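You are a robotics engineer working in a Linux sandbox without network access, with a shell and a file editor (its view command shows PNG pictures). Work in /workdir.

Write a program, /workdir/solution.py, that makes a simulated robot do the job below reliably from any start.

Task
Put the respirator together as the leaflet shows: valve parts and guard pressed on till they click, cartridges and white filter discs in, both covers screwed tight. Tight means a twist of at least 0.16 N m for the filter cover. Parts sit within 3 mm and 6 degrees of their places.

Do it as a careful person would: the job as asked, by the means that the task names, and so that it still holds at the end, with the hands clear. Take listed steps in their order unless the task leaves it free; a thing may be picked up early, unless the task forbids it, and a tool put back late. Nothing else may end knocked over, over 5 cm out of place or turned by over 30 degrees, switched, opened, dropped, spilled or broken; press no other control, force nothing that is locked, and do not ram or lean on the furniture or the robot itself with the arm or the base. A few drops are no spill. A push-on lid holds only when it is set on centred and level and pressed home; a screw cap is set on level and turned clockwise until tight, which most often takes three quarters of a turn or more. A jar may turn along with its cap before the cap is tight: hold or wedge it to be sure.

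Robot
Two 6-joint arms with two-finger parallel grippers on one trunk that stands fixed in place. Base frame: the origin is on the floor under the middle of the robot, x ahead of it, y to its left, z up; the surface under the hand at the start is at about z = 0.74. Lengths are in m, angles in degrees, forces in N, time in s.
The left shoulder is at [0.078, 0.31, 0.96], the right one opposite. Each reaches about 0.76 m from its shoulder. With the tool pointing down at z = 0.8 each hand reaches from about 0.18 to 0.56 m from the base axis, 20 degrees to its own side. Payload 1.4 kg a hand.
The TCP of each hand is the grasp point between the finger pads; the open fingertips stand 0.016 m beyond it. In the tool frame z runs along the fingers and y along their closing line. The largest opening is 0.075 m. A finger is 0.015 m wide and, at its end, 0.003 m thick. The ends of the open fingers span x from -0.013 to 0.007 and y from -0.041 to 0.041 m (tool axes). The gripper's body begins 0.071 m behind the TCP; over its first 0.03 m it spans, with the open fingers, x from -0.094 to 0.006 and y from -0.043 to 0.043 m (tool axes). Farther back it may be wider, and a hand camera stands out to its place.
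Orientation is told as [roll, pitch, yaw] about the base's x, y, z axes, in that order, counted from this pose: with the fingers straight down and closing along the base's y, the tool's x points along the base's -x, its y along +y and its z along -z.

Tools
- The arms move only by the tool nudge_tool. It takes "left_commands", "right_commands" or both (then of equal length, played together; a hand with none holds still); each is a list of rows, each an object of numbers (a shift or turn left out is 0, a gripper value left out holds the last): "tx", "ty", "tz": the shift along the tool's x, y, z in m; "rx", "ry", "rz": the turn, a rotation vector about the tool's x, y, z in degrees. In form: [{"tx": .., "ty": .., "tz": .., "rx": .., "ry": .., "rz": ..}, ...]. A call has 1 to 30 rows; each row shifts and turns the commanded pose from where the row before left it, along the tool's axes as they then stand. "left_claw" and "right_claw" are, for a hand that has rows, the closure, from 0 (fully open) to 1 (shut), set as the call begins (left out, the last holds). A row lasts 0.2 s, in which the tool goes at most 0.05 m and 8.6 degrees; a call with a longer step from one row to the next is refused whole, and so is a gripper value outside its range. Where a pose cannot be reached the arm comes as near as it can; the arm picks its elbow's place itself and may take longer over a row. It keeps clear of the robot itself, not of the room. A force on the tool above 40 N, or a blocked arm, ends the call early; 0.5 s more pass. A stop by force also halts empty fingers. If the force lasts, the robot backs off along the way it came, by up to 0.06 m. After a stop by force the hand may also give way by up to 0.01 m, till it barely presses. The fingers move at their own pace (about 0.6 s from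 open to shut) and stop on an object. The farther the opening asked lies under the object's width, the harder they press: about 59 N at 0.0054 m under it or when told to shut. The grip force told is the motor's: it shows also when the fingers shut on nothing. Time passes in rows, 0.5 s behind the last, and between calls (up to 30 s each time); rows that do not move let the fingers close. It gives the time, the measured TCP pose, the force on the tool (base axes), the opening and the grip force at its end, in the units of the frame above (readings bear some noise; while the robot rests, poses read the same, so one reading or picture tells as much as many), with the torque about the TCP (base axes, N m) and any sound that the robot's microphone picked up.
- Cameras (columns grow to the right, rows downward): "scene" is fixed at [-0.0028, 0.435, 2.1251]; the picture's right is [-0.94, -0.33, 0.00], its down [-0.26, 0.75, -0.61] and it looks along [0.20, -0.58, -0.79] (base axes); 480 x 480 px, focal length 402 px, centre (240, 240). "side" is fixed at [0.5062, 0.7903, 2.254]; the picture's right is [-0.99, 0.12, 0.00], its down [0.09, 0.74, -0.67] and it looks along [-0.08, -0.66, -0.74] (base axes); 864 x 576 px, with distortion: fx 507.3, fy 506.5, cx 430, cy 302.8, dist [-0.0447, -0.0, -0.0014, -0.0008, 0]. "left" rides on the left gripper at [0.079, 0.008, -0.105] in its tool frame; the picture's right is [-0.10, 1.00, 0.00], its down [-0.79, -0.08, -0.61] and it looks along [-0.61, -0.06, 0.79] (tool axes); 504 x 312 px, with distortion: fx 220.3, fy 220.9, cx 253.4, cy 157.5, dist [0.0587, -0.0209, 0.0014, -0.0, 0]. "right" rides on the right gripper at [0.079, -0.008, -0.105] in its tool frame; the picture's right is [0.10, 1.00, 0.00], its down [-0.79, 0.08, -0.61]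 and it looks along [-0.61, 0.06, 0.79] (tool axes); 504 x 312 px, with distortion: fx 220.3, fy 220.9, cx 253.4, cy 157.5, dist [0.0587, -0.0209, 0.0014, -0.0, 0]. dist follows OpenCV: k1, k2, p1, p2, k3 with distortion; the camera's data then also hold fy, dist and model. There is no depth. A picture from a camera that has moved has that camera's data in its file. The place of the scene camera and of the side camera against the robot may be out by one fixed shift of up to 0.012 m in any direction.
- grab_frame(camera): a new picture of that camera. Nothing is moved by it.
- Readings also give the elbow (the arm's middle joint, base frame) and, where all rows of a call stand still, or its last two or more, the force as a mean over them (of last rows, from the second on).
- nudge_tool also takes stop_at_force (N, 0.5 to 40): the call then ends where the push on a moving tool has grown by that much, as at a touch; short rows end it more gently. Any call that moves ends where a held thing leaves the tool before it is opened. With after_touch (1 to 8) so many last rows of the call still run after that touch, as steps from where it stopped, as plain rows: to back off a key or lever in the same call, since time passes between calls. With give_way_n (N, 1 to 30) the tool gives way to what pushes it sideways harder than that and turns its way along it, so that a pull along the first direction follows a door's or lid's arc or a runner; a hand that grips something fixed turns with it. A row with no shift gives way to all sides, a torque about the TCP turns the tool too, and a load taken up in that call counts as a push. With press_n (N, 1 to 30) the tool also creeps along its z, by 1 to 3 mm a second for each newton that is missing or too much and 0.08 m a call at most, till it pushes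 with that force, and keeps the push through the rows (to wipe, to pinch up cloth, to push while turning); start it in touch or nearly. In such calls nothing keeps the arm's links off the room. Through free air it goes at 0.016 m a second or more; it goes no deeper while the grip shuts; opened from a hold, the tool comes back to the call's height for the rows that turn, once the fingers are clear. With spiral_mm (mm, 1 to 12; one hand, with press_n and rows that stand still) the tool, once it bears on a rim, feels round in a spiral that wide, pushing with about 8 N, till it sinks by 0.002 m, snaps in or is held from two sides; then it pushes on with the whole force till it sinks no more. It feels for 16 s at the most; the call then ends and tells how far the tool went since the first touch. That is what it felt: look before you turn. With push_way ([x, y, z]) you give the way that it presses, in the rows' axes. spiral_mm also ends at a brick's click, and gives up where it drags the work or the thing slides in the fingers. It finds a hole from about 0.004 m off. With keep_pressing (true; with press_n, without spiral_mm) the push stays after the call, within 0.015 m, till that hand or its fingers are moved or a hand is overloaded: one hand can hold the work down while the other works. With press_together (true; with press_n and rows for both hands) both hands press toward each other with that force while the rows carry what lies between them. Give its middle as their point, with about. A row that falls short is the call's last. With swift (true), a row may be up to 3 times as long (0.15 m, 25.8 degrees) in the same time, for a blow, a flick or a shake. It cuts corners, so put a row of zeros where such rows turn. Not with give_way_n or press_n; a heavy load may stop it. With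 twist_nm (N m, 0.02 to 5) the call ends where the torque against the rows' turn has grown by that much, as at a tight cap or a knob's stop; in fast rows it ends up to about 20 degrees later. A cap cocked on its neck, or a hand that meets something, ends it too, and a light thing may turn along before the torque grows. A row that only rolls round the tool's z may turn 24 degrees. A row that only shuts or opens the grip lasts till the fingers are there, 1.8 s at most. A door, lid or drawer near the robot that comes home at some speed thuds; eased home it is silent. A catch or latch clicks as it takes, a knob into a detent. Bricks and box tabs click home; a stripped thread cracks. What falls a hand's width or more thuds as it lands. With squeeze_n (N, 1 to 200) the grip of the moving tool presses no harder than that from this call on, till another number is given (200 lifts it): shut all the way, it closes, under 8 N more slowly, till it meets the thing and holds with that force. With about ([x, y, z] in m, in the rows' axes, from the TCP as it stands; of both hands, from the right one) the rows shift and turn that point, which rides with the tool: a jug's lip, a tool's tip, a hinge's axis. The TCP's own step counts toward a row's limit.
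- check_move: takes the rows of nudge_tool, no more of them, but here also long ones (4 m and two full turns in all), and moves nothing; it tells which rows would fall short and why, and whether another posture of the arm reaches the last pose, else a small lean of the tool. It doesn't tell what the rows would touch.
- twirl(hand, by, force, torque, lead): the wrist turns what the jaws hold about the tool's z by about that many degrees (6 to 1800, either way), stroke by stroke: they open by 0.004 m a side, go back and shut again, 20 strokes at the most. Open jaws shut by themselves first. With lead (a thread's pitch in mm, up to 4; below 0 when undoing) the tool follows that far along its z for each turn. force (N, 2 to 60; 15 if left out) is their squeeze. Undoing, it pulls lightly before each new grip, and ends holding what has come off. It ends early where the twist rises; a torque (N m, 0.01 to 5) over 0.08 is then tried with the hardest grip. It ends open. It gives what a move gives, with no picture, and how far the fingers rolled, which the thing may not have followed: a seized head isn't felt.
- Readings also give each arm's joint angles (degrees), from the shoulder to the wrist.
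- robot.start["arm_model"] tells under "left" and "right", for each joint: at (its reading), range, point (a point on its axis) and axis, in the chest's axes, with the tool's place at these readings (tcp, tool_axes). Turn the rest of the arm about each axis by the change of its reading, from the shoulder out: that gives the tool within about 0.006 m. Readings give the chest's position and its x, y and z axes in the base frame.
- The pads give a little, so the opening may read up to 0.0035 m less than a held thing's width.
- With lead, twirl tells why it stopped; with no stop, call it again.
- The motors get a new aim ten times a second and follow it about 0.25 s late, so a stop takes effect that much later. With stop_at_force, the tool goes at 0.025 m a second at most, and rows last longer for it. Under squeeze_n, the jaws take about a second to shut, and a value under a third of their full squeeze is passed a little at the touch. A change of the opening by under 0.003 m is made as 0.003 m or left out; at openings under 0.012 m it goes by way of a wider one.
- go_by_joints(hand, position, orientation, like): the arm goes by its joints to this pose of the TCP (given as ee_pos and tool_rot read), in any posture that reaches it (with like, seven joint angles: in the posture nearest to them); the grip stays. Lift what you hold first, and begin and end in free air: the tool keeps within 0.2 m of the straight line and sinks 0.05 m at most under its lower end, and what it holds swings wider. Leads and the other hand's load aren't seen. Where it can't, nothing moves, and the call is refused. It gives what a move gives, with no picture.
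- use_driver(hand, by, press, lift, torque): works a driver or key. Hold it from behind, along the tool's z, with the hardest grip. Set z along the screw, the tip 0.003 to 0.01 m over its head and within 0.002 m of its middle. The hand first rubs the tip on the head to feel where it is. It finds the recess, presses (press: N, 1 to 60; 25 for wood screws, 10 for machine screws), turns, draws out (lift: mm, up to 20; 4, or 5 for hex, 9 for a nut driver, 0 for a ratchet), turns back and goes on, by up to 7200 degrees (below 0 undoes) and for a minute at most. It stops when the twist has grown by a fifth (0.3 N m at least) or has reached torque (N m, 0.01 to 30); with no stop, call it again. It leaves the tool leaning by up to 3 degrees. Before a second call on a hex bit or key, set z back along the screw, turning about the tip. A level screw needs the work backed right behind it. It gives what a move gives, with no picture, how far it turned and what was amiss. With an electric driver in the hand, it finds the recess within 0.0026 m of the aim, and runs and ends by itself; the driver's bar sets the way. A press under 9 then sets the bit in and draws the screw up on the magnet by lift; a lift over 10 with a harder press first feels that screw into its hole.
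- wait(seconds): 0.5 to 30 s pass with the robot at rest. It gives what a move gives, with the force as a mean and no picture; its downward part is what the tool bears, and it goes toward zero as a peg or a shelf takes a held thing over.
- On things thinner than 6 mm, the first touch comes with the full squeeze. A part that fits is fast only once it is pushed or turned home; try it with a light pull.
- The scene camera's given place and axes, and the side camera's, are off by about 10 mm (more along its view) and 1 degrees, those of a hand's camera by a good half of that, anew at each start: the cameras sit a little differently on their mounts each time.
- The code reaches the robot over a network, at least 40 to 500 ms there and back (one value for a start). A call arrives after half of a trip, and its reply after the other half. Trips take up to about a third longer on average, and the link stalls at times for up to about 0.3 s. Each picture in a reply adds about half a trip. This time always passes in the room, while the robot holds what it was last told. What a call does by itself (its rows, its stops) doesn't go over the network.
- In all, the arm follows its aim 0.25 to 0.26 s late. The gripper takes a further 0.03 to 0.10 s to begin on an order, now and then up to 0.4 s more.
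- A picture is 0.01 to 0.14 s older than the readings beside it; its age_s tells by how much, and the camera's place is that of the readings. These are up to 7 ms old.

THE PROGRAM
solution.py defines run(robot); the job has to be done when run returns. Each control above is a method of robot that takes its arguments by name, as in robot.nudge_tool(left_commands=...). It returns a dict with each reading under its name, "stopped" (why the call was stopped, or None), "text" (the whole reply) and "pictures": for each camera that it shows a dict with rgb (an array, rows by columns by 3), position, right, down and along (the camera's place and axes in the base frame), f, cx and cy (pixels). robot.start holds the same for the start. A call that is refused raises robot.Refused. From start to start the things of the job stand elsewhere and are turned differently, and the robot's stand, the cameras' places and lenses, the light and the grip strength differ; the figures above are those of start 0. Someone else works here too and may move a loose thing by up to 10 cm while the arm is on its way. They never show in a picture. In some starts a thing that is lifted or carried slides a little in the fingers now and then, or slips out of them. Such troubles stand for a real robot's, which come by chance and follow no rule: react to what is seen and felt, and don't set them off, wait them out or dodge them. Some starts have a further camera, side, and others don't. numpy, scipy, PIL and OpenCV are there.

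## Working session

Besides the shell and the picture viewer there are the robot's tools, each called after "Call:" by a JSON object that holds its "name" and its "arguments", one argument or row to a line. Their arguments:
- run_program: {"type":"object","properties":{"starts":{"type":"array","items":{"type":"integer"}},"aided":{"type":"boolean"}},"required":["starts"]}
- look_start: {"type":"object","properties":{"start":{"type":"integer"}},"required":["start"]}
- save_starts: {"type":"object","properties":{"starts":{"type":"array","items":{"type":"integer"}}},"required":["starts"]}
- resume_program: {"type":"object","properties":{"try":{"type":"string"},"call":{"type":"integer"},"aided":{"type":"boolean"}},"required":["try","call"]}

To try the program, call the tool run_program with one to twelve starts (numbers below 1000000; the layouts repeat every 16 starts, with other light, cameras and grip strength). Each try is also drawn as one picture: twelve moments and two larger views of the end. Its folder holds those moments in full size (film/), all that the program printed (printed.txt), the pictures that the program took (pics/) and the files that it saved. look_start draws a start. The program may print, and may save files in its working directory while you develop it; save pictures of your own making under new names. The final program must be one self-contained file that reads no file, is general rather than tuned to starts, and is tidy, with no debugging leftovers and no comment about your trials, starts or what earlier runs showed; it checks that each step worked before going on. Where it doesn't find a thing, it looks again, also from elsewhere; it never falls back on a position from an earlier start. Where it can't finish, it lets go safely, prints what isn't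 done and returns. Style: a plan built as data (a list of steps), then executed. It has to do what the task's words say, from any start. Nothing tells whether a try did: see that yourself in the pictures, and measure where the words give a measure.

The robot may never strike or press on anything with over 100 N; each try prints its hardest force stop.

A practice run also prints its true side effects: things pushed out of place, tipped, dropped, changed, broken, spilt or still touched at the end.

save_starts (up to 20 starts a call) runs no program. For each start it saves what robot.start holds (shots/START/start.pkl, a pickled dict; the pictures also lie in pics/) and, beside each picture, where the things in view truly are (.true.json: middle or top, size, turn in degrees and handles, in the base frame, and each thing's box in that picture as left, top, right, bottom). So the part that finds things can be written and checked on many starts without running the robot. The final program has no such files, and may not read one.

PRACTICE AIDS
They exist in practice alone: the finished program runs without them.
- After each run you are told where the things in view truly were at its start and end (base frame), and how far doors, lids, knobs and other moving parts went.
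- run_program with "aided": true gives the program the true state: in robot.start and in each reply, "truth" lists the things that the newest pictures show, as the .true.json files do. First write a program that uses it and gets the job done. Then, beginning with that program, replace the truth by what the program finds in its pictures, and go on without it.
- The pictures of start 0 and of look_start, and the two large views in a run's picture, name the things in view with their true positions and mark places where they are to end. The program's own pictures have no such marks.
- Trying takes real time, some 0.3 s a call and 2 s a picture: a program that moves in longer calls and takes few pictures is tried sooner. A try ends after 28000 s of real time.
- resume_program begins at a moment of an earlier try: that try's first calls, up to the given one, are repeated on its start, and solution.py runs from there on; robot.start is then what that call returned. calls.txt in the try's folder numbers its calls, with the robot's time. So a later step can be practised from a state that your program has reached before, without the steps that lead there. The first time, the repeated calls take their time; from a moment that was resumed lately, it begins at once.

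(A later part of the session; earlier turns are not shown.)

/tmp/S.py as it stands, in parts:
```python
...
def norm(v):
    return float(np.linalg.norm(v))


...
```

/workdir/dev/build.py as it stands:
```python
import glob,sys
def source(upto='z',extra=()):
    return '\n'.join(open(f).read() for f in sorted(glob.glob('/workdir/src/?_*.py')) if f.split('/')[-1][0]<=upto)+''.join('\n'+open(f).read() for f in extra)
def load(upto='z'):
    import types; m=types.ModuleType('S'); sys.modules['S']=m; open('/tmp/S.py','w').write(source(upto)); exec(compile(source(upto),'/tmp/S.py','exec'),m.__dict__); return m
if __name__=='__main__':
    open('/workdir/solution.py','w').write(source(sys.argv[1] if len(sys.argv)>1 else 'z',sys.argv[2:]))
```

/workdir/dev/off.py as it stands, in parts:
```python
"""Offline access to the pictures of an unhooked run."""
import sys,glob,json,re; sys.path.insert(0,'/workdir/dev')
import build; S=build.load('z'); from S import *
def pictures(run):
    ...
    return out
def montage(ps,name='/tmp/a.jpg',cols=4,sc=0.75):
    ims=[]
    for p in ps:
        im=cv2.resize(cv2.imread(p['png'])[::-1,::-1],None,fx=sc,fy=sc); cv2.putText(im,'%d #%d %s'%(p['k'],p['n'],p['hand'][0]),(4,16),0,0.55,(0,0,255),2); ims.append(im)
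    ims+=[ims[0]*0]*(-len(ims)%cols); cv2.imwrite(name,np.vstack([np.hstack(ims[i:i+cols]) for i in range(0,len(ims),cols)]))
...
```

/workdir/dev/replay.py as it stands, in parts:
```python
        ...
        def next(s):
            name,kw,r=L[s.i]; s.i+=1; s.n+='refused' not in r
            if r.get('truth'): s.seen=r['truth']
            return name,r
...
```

```bash
cd /workdir; for s in 97 102 107 112 121 123 131; do echo "== $s"; python3 dev/off.py 056_start$s | cut -c1-900; done; cmp solution.py /tmp/solution_054.py && echo same
```

```text
== 97
68#53r(332,-48,824)9 107#86r(418,-152,853)14 185#157r(318,-154,812)14 215#184r(415,-151,870)17 284#249r(341,-218,834)15 321#283r(412,-152,865)14 382#341r(477,-199,868)11 414#372r(419,-64,870)9 438#395r(261,-360,803)33 474#429r(417,-63,858)19 556#508r(577,-29,808)45 586#537r(416,152,780)48 610#560l(422,150,815)22 642#591l(408,30,862)25 697#644r(252,-254,821)20 734#680r(419,-62,868)8 767#713r(251,-55,823)11 798#743r(299,43,794)3 820#764l(297,36,827)13 853#796l(414,30,871)12 892#835r(382,-415,812)11 922#864r(419,-64,866)9 964#905l(356,108,817)22 995#935l(410,31,868)21 1047#986l(497,198,834)18 1099#1037l(412,32,872)12 1134#1072r(595,-425,835)23 1172#1109r(408,-322,783)30 1241#1177r(419,-62,869)8 1317#1251r(423,-136,861)75 1320#1254r(423,-106,853)76 1347#1281l(417,29,858)3 1538#1468l(435,118,868)77 1543#1473l(427,87,858)77 1569#1499r(409,-62,857)1
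== 102
68#54l(303,62,825)17 103#84l(463,87,852)15 153#128l(378,139,816)16 186#158l(464,82,868)18 295#260l(314,-32,836)17 330#293l(462,86,866)15 391#351l(419,18,872)15 425#383l(368,-41,872)8 449#406l(507,152,816)22 480#436l(398,52,862)25 550#503r(270,210,813)18 583#535r(376,-46,852)22 678#627l(295,400,824)16 711#659l(398,52,871)12 753#700r(491,-93,828)8 786#732r(377,-43,867)7 825#770l(366,308,815)14 859#804l(398,54,870)13 904#847r(361,-224,812)12 934#877r(377,-42,865)10 1049#989l(501,348,836)13 1097#1036l(397,55,871)11 1141#1079r(520,-221,834)8 1191#1129r(378,-41,874)8 1278#1214l(401,137,868)78 1286#1222l(397,90,857)78 1312#1247r(381,-39,856)4 1501#1433r(344,-105,854)74 1508#1440r(364,-60,838)74 1529#1460l(410,48,858)3
== 107
72#54r(315,-20,825)12 108#85r(401,-102,856)11 160#131r(323,-96,809)11 193#160r(405,-100,865)14 256#219r(308,-149,830)13 291#251r(400,-102,861)11 359#316r(459,-154,869)11 392#347r(378,-142,872)8 415#369r(330,-291,809)18 446#398r(376,-140,855)19 496#446r(402,27,813)13 530#479r(369,-49,857)20 578#525r(436,-278,821)7 609#555r(377,-142,872)7 646#591l(553,39,829)22 683#627l(367,-43,871)22 738#681r(334,-353,807)10 769#711r(376,-140,864)8 814#754l(375,167,809)12 843#783l(369,-45,872)11 899#837r(367,-47,869)8 963#900r(454,-369,837)8 1006#942r(379,-140,874)7 1054#989l(485,244,834)14 1109#1043l(368,-43,872)11 1184#1116r(371,-213,862)76 1187#1119r(376,-182,850)76 1217#1149l(366,-45,859)4 1417#1345l(380,29,868)76 1425#1353l(379,-15,849)76 1447#1375r(371,-144,855)3
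== 112
69#54r(368,-22,825)17 104#83r(469,-101,857)15 152#126r(394,-67,813)12 185#156r(469,-102,867)13 240#206r(369,-136,833)13 275#239r(467,-100,865)12 352#312r(538,-130,868)17 384#342r(403,-120,869)14 409#366r(335,-274,811)20 440#396r(403,-119,856)20 508#461l(549,180,813)20 541#493l(381,-24,863)23 619#569r(477,-236,824)9 654#602r(404,-119,871)8 689#636l(487,99,832)11 720#667l(382,-23,874)10 763#708r(436,-321,813)9 794#739r(406,-118,867)8 837#780l(403,201,813)12 868#811l(381,-25,867)13 913#854l(528,275,836)11 965#905l(380,-22,874)10 1010#949r(590,-283,833)17 1064#1002r(403,-119,873)17 1139#1076r(391,-185,852)72 1147#1083r(403,-139,836)73 1170#1106l(377,-28,858)13 1346#1279l(379,49,861)75 1349#1282l(381,18,851)75 1369#1301r(400,-122,858)3
== 121
69#53r(293,-49,824)14 111#88r(378,-96,853)15 166#137r(279,-95,814)14 197#165r(377,-95,865)15 242#206r(287,-170,832)16 276#238r(375,-96,863)13 341#299r(441,-142,869)13 372#329r(390,-132,872)9 393#349r(392,27,816)5 428#382r(394,-131,861)5 509#460r(193,-198,803)3 539#489r(371,-34,858)1 605#553r(241,-280,825)11 638#585r(388,-131,867)9 675#621l(504,57,831)13 709#654l(367,-46,873)13 763#707r(335,-357,813)11 795#738r(390,-132,865)10 905#845r(325,166,815)17 939#878r(370,-38,866)15 978#916r(291,-472,828)11 1028#965r(390,-130,871)9 1077#1013l(314,308,829)16 1143#1078l(369,-47,872)13 1216#1150r(368,-203,865)77 1220#1154r(374,-173,853)77 1249#1182l(367,-50,863)11 1444#1374l(373,8,864)78 1470#1399r(380,-132,853)2
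== 123
69#54r(316,-23,826)12 104#84r(403,-102,852)12 147#122r(323,-96,812)12 179#151r(402,-103,864)13 255#221r(307,-149,831)13 289#253r(401,-103,863)11 356#316r(462,-152,869)9 391#350r(387,-136,872)8 413#371r(331,-293,807)18 445#401r(386,-137,855)20 495#449r(401,26,815)13 525#478r(361,-49,855)21 763#710r(357,-226,772)20 813#759r(359,-48,856)18 893#837r(436,-277,824)7 926#869r(384,-138,869)7 965#907l(555,38,826)22 996#938l(361,-38,872)22 1059#999r(334,-355,809)10 1089#1029r(385,-138,868)8 1126#1065l(377,168,812)12 1156#1094l(363,-43,870)12 1204#1141r(362,-46,870)8 1340#1275r(454,-370,834)7 1398#1332r(382,-139,871)7 1453#1386l(486,243,833)14 1517#1450l(365,-43,867)10 1589#1520r(365,-208,861)76 1592#1523r(373,-178,847)76 1620#1551l(359,-46,860)12 1812#1740l(387,29,865)75 1815#1743l(383,-1,853)75 1841#1769r(371,-147,856)3
== 131
70#54l(340,59,823)12 109#87l(418,15,852)11 157#130l(320,12,814)11 189#159l(420,16,866)13 278#242l(360,-60,839)13 317#279l(416,14,866)13 379#338l(478,65,870)10 413#370l(397,47,870)7 437#393r(273,194,820)20 471#425r(397,-60,858)22 524#476r(505,-260,811)19 552#503r(396,38,860)21 607#556r(553,-144,827)13 645#593r(397,-60,865)12 681#628l(585,310,822)14 714#660l(393,50,867)23 761#706r(375,-260,813)12 794#738r(397,-58,867)11 847#789l(358,271,809)10 878#820l(397,52,867)8 917#858l(337,364,830)10 964#904l(396,50,871)7 1035#973r(249,-89,832)15 1081#1019r(396,-58,874)8 1160#1096r(400,-133,861)75 1166#1102r(400,-85,844)76 1190#1125l(398,45,857)2 1389#1320l(405,121,860)75 1396#1327l(407,74,841)75 1418#1349r(388,-56,858)4
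same
```

```bash
cd /workdir; cat > dev/t90.py <<'E'
import sys; sys.path.insert(0,'/workdir/dev')
from off import *
want={97:(321,734,853),107:(291,609,683),112:(275,654,720),123:(289,926,996),102:(330,711,786),121:(276,638,709),131:(317,645,714)}
ims=[]
for s,ks in want.items():
    P=pictures(f'056_start{s}')
    for k in ks:
        i=next(i for i,p in enumerate(P) if p['k']>=k)
        h=P[i]['hand']; j=[j for j in range(max(0,i-4),i) if P[j]['hand']==h and norm((P[j]['tool'].t-P[i]['tool'].t)[:2])<0.04]
        p=P[j[0]] if j else P[i]
        im=cv2.imread(p['png'])[::-1,::-1][40:260,132:372].copy(); cv2.putText(im,f"{s} #{p['n']}",(4,16),0,0.55,(0,0,255),2); ims.append(im)
ims+=[ims[0]*0]*(-len(ims)%6)
cv2.imwrite('/tmp/a.jpg',np.vstack([np.hstack(ims[i:i+6]) for i in range(0,len(ims),6)]))
E
python3 dev/t90.py
```

```text
(no output)
```

View /tmp/a.jpg

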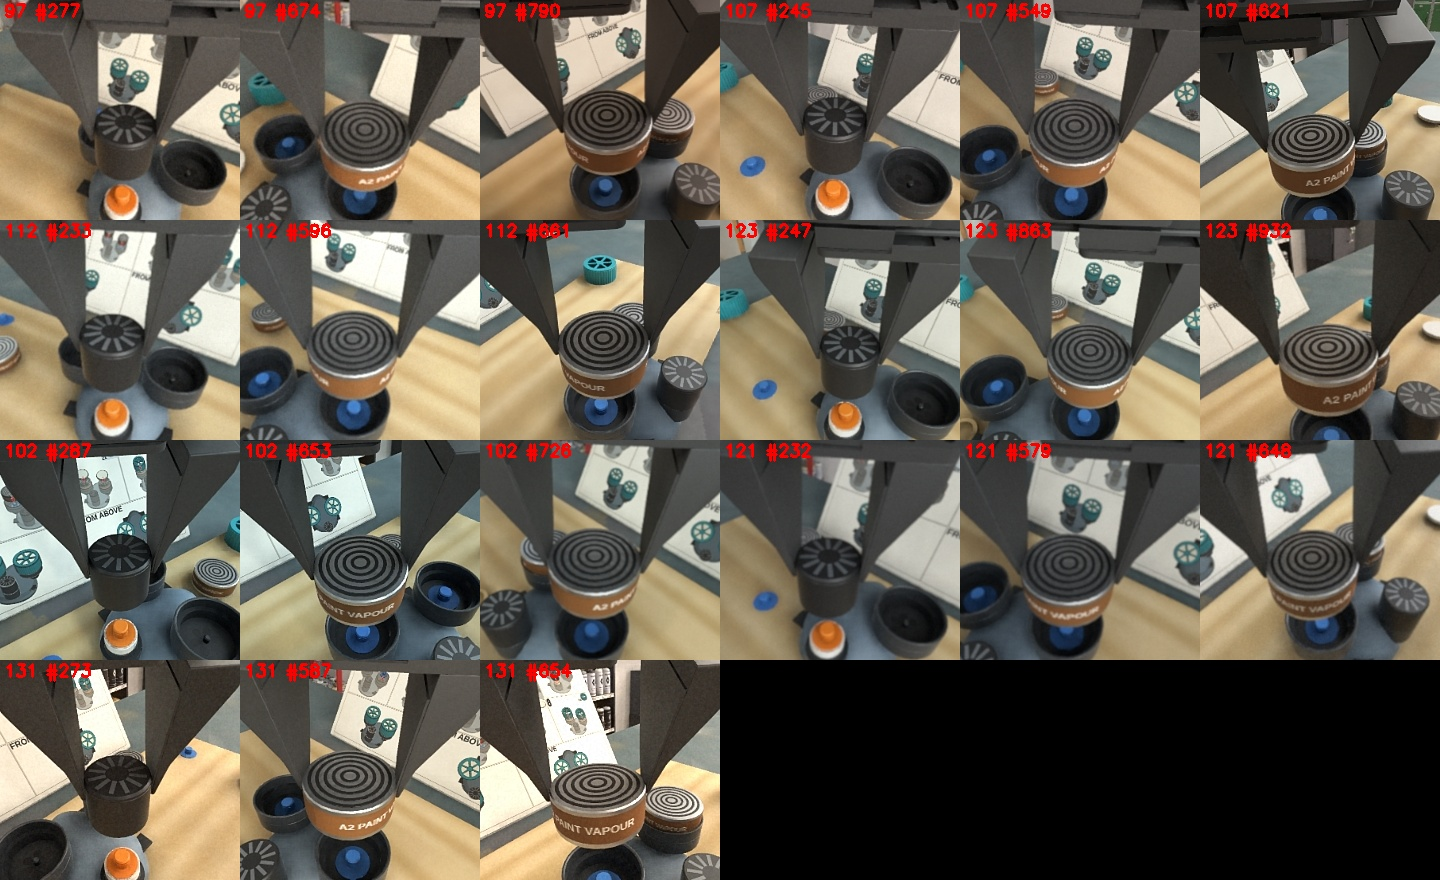

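```bash
cd /workdir; grep -n -iE 'white' solution.py | cut -c1-190; echo; sed -n "$(grep -n 'def check_whites' solution.py | cut -d: -f1),+45p" solution.py
```

```text
166:          "w": (-0.35, 0, 0.95),  # white, and bright metal
261:    "white": drum(28.2, -0.9, 3.2, "www"),
266:          "cartridge": 0.029, "white": 0.0285, "cover": 0.035}
268:          "cartridge": 0.026, "white": 0.006, "cover": 0.033}
272:         "blue": "blue valve disc", "cartridge": "cartridge", "white": "white filter disc", "cover": "filter cover"}
719:        """Fits a part's outline. A cartridge's top has that of a white disc, but is ringed."""
721:        if fits and part.kind == "white" and part.parent is None:
727:        """Where a white disc round the origin of a plane shows its far edge, with the light falling to this share
768:         "white": ((0, 0, 1), 0.3, (0, 12, 23), 34, 3, -3),
838:        z = BOARD_Z + (0.005 if kind == "white" else -0.001)
1095:INVENTORY = ("facepiece", "cover", "cover", "cartridge", "cartridge", "white", "white",
1126:        self.checked = -1   # how many covers were tight when the white discs were last found centred
1364:            "white": Handling(56, 7, -1.5, 3, 10, 20, 6, 98, 93.5, 93.5, 2),
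1609:WHITE_TOP, WHITE_RADIUS = 98.1, 27.5            # mm, of a white disc's edge as it shows from above
1610:BARE_OFF, COVERED_OFF, TIGHT_OFF = 1.5, 2.2, 2.6    # mm that a white disc may lie off, with room for later shifts
1798:        if part.kind == "white":
1870:def sight_white(scene, site):
1871:    """Sights the far edge of the white disc at a site from three sides; under a cover, through its windows."""
1880:        raise Trouble("no view of the white filter disc")
1886:        top = SITES[site] + UP * WHITE_TOP * MM
1888:            top = cover.local.t + UP * ((WHITE_TOP - TIGHT_HEIGHT) * MM - max(THREAD - cover.turned, 0) / (2 * np.pi) * PITCH)
1894:def white_offset(sights):
1895:    """How far a white disc lies off its site, in mm along the facepiece's x and y. Besides, it may look too wide,
1899:    values = np.concatenate([radii for _, radii, _ in sights]) - WHITE_RADIUS
1907:def check_white(scene, white, allowed):
1908:    """Measures where a white disc lies. One that is too far off is laid bare, to be laid anew;
1910:    site, offset = white.site, white_offset(sight_white(scene, white.site))
1911:    white.restart(Pose(SITES[site] + np.r_[offset, HANDLING["white"].seated] * MM), doubt(0, 0), scene.face)
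1912:    if norm(offset) > np.interp(white.relaid, [0, 6], [allowed, 3]):
1913:        white.relaid += 1
1917:        disown(white, f"lies {norm(offset):.1f} mm off the middle", doubt((2, 2, 0.3), 0.3))
1920:def check_whites(scene, step):
1923:        white = next(part for part in scene.fitted(cover.site) if part.kind == "white")
1924:        check_white(scene, white, TIGHT_OFF if cover.tight else COVERED_OFF)
1934:    part.restart(seated, doubt((3, 3, 0.4), 0.3) if part.kind == "white" else doubt((0.6, 0.6, 3), 2), face)
1945:    elif part.kind == "white" and off < 5 and part.missed < 2:
1946:        check_white(scene, part, BARE_OFF)
1961:    for cover in scene.loose("cover") if step.kind == "white" else ():
1966:    make_handy(scene, step.sites, 0.5 if any(part.kind == "white" and part.site for part in scene.parts) else 0.468)
2007:    """Closes the fork lightly, so that the facepiece does not rock, and its white discs hop, when the other
2159:    if step.skill is check_whites:
2175:    Step("lay a white disc on one cartridge", fit, "white", CUPS, 1),
2176:    Step("lay a white disc on the other cartridge", fit, "white", CUPS, 2),
2179:    Step("see that the white discs lie centred under the covers", check_whites, count=0),
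2181:    Step("see that the white discs have stayed centred", check_whites, count=1),
2183:    Step("see that the white discs are still centred", check_whites, count=2),

def check_whites(scene, step):
    scene.survey([scene.face] + scene.covers)
    for cover in scene.covers:
        white = next(part for part in scene.fitted(cover.site) if part.kind == "white")
        check_white(scene, white, TIGHT_OFF if cover.tight else COVERED_OFF)
    scene.checked = sum(cover.tight for cover in scene.covers)


def leave_on(scene, arm, site):
    """Lets go of the part at a site and checks that it sits there."""
    part, face = arm.held, scene.face
    how = HANDLING[part.kind]
    let_go(arm, min((how.width + 10) * MM, FULL_OPENING), face)
    seated = Pose(SITES[site] + UP * how.seated * MM, turn_onto(part.local.R[:, 2], UP) @ part.local.R)
    part.restart(seated, doubt((3, 3, 0.4), 0.3) if part.kind == "white" else doubt((0.6, 0.6, 3), 2), face)
    face.loosen(SLIDE)
    part.site, part.missed = site, 0
    watch(scene, arm, face)
    arm.rise()
    watch(scene, arm, face)
    off, height = place_on(scene, part, site)
    if part.kind in CLICKING:
        part.restart(seated, doubt(0, 0), face)
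    elif part.kind == "cover" and off < 4 and height < how.seated + 6:
        part.restart(seated, doubt((0.2, 0.2, 1), 0.2), face)
    elif part.kind == "white" and off < 5 and part.missed < 2:
        check_white(scene, part, BARE_OFF)
    elif part.missed > 1 or off > 2.4 or height > how.seated + how.leeway:
        disown(part, "does not sit in its place")
    else:
        part.restart(Pose([*part.local.t[:2], seated.t[2]]), doubt(0, 0), face)
    part.firm = part.kind != "cover"


def fit(scene, step):
    """Fits one part of a kind, or at least brings it nearer to that."""
    free = [site for site in step.sites if all(part.kind != step.kind for part in scene.fitted(site))]
    scene.checked = -1
    free_hands(scene)
    scene.survey([part for part in scene.parts if not part.site and (part.seen or part.kind in (step.kind, "facepiece"))])
    scene.settle()
    for cover in scene.loose("cover") if step.kind == "white" else ():
        if cover.perched:
            grip = choose_grip(scene, [cover], ())
            take(scene, grip)
            unload(scene, grip.arm, grip.arm)
```

```bash
cd /workdir; ls -t dev/t8*.py dev/wh*.py | head -12; head -30 dev/wh4.py; tail -30 runs/056_start96/calls.txt | tr '\n' ';'
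```

```text
dev/t89.py
dev/t88.py
dev/t87.py
dev/t86.py
dev/t85.py
dev/t84.py
dev/t83.py
dev/t82.py
dev/t81.py
dev/t80.py
dev/wh4.py
dev/wh3.py
"""wh4.py runs : moments at which a white disc shifted on its cartridge"""
import pickle,sys,re,numpy as np
for d in sys.argv[1:]:
    L=pickle.load(open(f'/workdir/runs/{d}/log.pkl','rb')); n=0; last={}; ev=[]; print('==',d); lf=None
    who={int(m[1]):m[2] for m in re.finditer(r'^#(\d+) (\S+)',open(f'/workdir/runs/{d}/log.txt').read(),re.M)}
    for name,kw,r in L[1:]:
        n+='refused' not in r
        if name=='wait': continue
        if name!='grab_frame':
            rows=[v for k,v in kw.items() if k.endswith('commands')]; c=[v for k,v in kw.items() if k.endswith('claw')]
            ev.append('j' if name=='go_by_joints' else 'c' if name=='check_move' else (' open ' if c[0]<.9 else ' shut%d '%kw.get('squeeze_n',0)) if c else ' N%d '%len(rows[0])); continue
        T=r.get('truth') or []; f=[t for t in T if 'facep' in t['name']]
        if not f: continue
        f=f[0]; a=np.radians(f['yaw']); R=np.array([[np.cos(a),np.sin(a)],[-np.sin(a),np.cos(a)]]); s=''; fc=np.array(f['centre'])*1000
        for t in T:
            if 'white filter' in t['name'] and abs(t['centre'][2]-f['centre'][2]-0.056)<0.003 and f['tilt']<2:
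                p=R@(np.array(t['centre'][:2])-f['centre'][:2])*1000; k=int(p[0]<0); p=p-[48*(1-2*k),10.3]; y=(t['yaw']-f['yaw'])%360
                if k not in last: last[k]=(p,y)
                if np.linalg.norm(p-last[k][0])>1.5: s+=' w%d (%.1f %.1f)->(%.1f %.1f) turn %d'%(k,*last[k][0],*p,(y-last[k][1]+180)%360-180); last[k]=(p,y)
        cov=[round((t['centre'][2]-f['centre'][2])*1000+39-16.5,1) for t in T if 'cover' in t['name'] and np.linalg.norm(np.array(t['centre'][:2])-f['centre'][:2])<.06]
        if s: print(n,who.get(n),''.join(ev)[-30:],'|',s,'face moved',np.round(fc-lf[0]).astype(int),'tilt',lf[1],f['tilt'],'covers',cov)
        ev=[]; lf=(fc,f['tilt'])
2202 2452.9 s wait;2203 2453.0 s grab_frame;2204 2455.2 s nudge_tool;2205 2461.2 s nudge_tool;2206 2463.1 s nudge_tool;2207 2464.1 s wait;2208 2464.2 s grab_frame;2209 2466.3 s nudge_tool;2210 2472.6 s nudge_tool;2211 2474.4 s nudge_tool;2212 2475.5 s wait;2213 2475.5 s grab_frame;2214 2477.7 s nudge_tool;2215 2484.6 s nudge_tool;2216 2489.0 s nudge_tool;2217 2490.8 s nudge_tool;2218 2491.9 s wait;2219 2492.1 s grab_frame;2220 2494.2 s nudge_tool;2221 2500.4 s nudge_tool;2222 2502.2 s nudge_tool;2223 2503.3 s wait;2224 2503.4 s grab_frame;2225 2505.5 s nudge_tool;2226 2511.7 s nudge_tool;2227 2513.5 s nudge_tool;2228 2514.6 s wait;2229 2514.7 s grab_frame;2230 2516.9 s nudge_tool;2231 2523.5 s nudge_tool;
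```

```bash
cd /workdir; cat > dev/t91.py <<'E'
import sys; sys.path.insert(0,'/workdir/dev')
from off import *
want=[(96,682),(96,950),(122,880),(123,786)]
ims=[]
for s,t in want:
    P=pictures(f'056_start{s}')
    i=max(i for i,p in enumerate(P) if p['t']<=t)
    b=[min(range(len(P)),key=lambda j:abs(P[j]['t']-(t-d))) for d in (130,70,25)]
    for j in b+[i,i+2,i+5]:
        p=P[j]; im=cv2.imread(p['png'])[::-1,::-1][40:280,132:372].copy(); cv2.putText(im,f"{s} t{p['t']:.0f} {p['hand'][0]}",(4,16),0,0.55,(0,0,255),2); ims.append(im)
cv2.imwrite('/tmp/a.jpg',np.vstack([np.hstack(ims[i:i+6]) for i in range(0,len(ims),6)]))
E
python3 dev/t91.py; for s in 96 122 106 113 142; do echo "== $s"; python3 dev/off.py 056_start$s | cut -c1-1300; done
```

```text
== 96
68#54r(369,-21,824)17 106#86r(470,-99,858)14 182#155r(394,-68,814)12 204#174r(402,-29,814)14 235#203r(469,-100,867)13 288#252r(369,-135,832)13 322#284r(466,-102,863)11 385#344r(511,-41,868)24 419#377r(376,-29,869)22 442#399r(333,-274,809)20 473#429r(403,-120,857)21 734#683r(381,-217,777)22 788#735r(403,-119,858)20 1055#998r(381,-217,775)21 1104#1046r(403,-119,856)20 1163#1103l(549,182,813)20 1195#1135l(380,-23,866)23 1250#1189r(476,-238,823)9 1281#1219r(403,-120,869)8 1321#1259l(487,102,830)11 1352#1289l(382,-24,870)10 1386#1323r(434,-322,812)11 1418#1354r(405,-120,867)10 1574#1508l(403,201,810)12 1607#1540l(379,-24,871)12 1651#1583l(531,275,836)11 1698#1630l(381,-24,870)10 1739#1670r(589,-284,833)16 1799#1730r(399,-122,872)16 1881#1810r(386,-188,852)72 1888#1817r(401,-142,836)73 1908#1837l(377,-29,858)13 2099#2025l(403,46,860)74 2104#2030l(400,13,850)75 2130#2056r(390,-127,860)3
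== 122
76#61r(510,-58,874)16 109#89r(483,-43,871)8 133#110r(396,39,835)18 171#144r(509,-125,850)17 214#184r(393,-38,822)26 232#200r(423,-4,820)25 268#233r(501,-124,858)30 316#279r(404,-111,839)19 353#314r(505,-124,872)18 429#387r(477,-47,874)16 461#417r(413,-104,834)10 483#438r(341,120,827)25 515#469r(412,-102,869)26 583#535r(656,-333,827)33 618#569r(384,-3,869)33 904#849r(428,-241,785)34 953#897r(388,-1,866)24 1018#961r(385,-186,830)14 1050#992r(411,-102,874)13 1094#1035l(632,170,825)28 1126#1067l(376,98,787)26 1150#1090r(368,110,829)14 1186#1126r(387,-5,869)13 1216#1155r(461,-312,819)16 1247#1186r(411,-100,871)15 1301#1238l(441,217,809)10 1332#1269l(397,-13,869)9 1381#1317r(550,-219,842)14 1435#1370r(409,-103,872)13 1480#1415l(574,302,831)16 1539#1473l(396,-12,872)12 1620#1553r(404,-192,868)76 1624#1556r(406,-160,861)77 1646#1578l(397,-15,856)2 1839#1768l(426,64,864)77 1842#1771l(420,33,850)77 1870#1799r(390,-99,857)4
== 106
76#61r(512,-57,874)16 140#117r(396,39,834)18 176#149r(509,-125,857)18 224#193r(391,-34,821)26 257#224r(505,-124,859)27 323#286r(405,-113,839)19 359#320r(504,-127,870)17 442#400r(474,-50,827)14 452#409r(398,12,873)12 476#432r(341,121,823)25 508#463r(438,-87,865)26 559#512r(657,-332,829)33 610#561r(388,7,872)33 697#646r(387,-183,831)15 729#677r(433,-84,873)14 783#730l(633,170,830)29 818#764l(372,110,786)26 838#783r(367,120,831)13 876#820r(396,7,871)14 912#856r(466,-314,816)15 945#888r(436,-85,873)14 991#933l(439,215,810)10 1023#964l(400,0,867)9 1091#1031r(552,-220,841)14 1163#1102r(436,-85,872)13 1209#1147l(573,303,834)17 1226#1163l(568,352,829)13 1274#1211l(403,0,874)12 1355#1290r(418,-172,874)77 1358#1293r(423,-142,864)78 1386#1321l(402,-3,857)10 1594#1525l(398,71,860)76 1601#1532l(405,24,841)76 1625#1556r(422,-92,858)4 1780#1709l(419,72,864)76 1787#1716l(421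,27,843)76 1817#1745r(419,-93,853)3
== 113
69#53r(334,-49,825)10 110#88r(416,-150,855)15 163#135r(319,-152,810)13 198#167r(422,-150,865)14 242#207r(341,-218,833)15 275#238r(414,-151,865)13 356#315r(479,-197,868)11 388#345r(418,-65,868)8 411#367r(268,-358,807)31 449#403r(418,-62,856)20 527#478r(580,-26,820)37 560#510r(421,154,781)40 583#532l(423,146,817)22 612#560l(412,28,866)25 673#619r(252,-254,821)19 709#654r(417,-64,870)8 750#694r(249,-57,825)11 780#724r(300,43,791)3 799#742l(298,36,830)13 830#772l(412,29,870)11 882#823r(381,-415,814)9 914#854r(418,-63,870)9 961#900l(356,106,816)22 996#934l(410,30,870)21 1045#982l(496,197,839)19 1097#1033l(411,30,871)12 1187#1122r(596,-426,841)24 1220#1155r(410,-324,788)31 1290#1223r(417,-62,870)8 1375#1307r(420,-138,861)75 1380#1312r(420,-108,854)76 1403#1334l(416,27,860)3 1609#1537l(439,116,866)77 1619#1547l(426,70,855)77 1640#1568r(402,-60,855)1
== 142
75#57r(435,-45,870)12 113#90r(408,-18,872)9 142#115l(333,44,824)11 175#145l(444,55,856)11 221#187l(324,-28,813)11 258#221l(445,56,868)14 299#260l(311,-115,836)11 334#293l(442,57,866)11 406#361l(405,-11,870)9 442#396l(341,2,867)7 470#422r(374,-220,809)20 499#450r(372,-103,858)21 573#522r(547,-282,814)21 601#549r(339,-9,862)22 659#605r(509,-193,829)10 691#636r(374,-103,872)10 733#677r(260,98,827)16 768#711r(340,-16,870)9 821#763r(361,-306,813)12 858#799r(371,-107,868)10 898#838l(385,224,809)9 930#869l(339,-6,865)8 981#919r(341,-15,871)11 1115#1050r(299,-209,833)12 1164#1098r(371,-106,869)9 1207#1141l(479,216,840)8 1257#1190l(340,-4,873)6 1332#1263r(359,-180,860)75 1337#1268r(363,-149,849)75 1365#1296l(343,-8,855)12 1558#1486l(369,57,857)75 1563#1491l(366,26,843)75 1596#1523r(359,-116,857)0
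```

View /tmp/a.jpg

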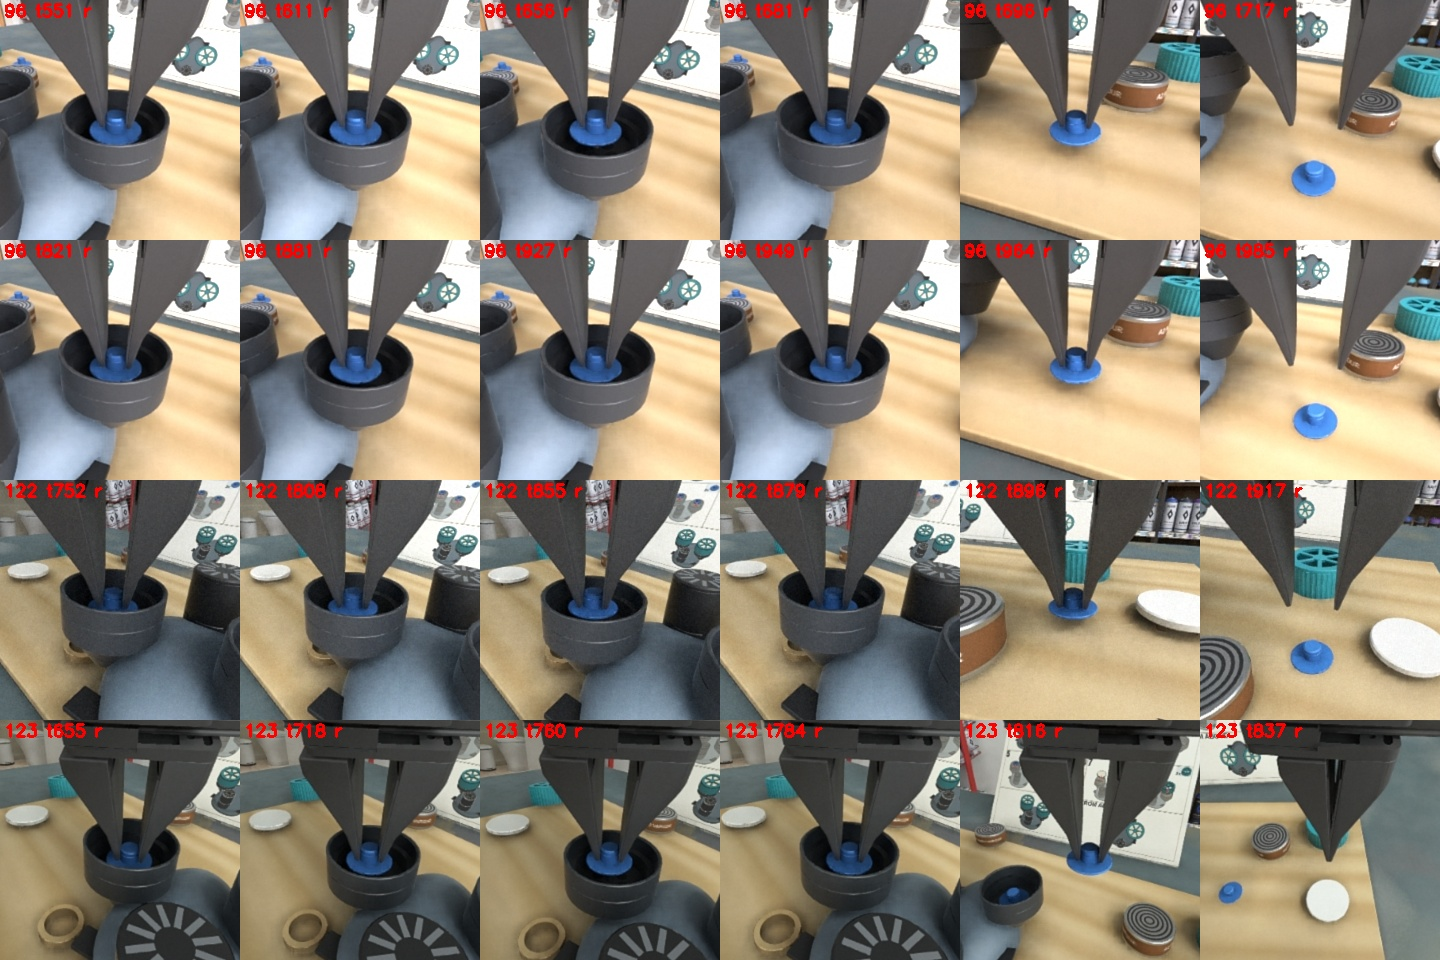

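```bash
cd /workdir; cmp solution.py runs/056_start96/solution.py && cmp solution.py runs/054_start86/solution.py && echo "solution.py is the file of both batches"
```

```text
solution.py is the file of both batches
```

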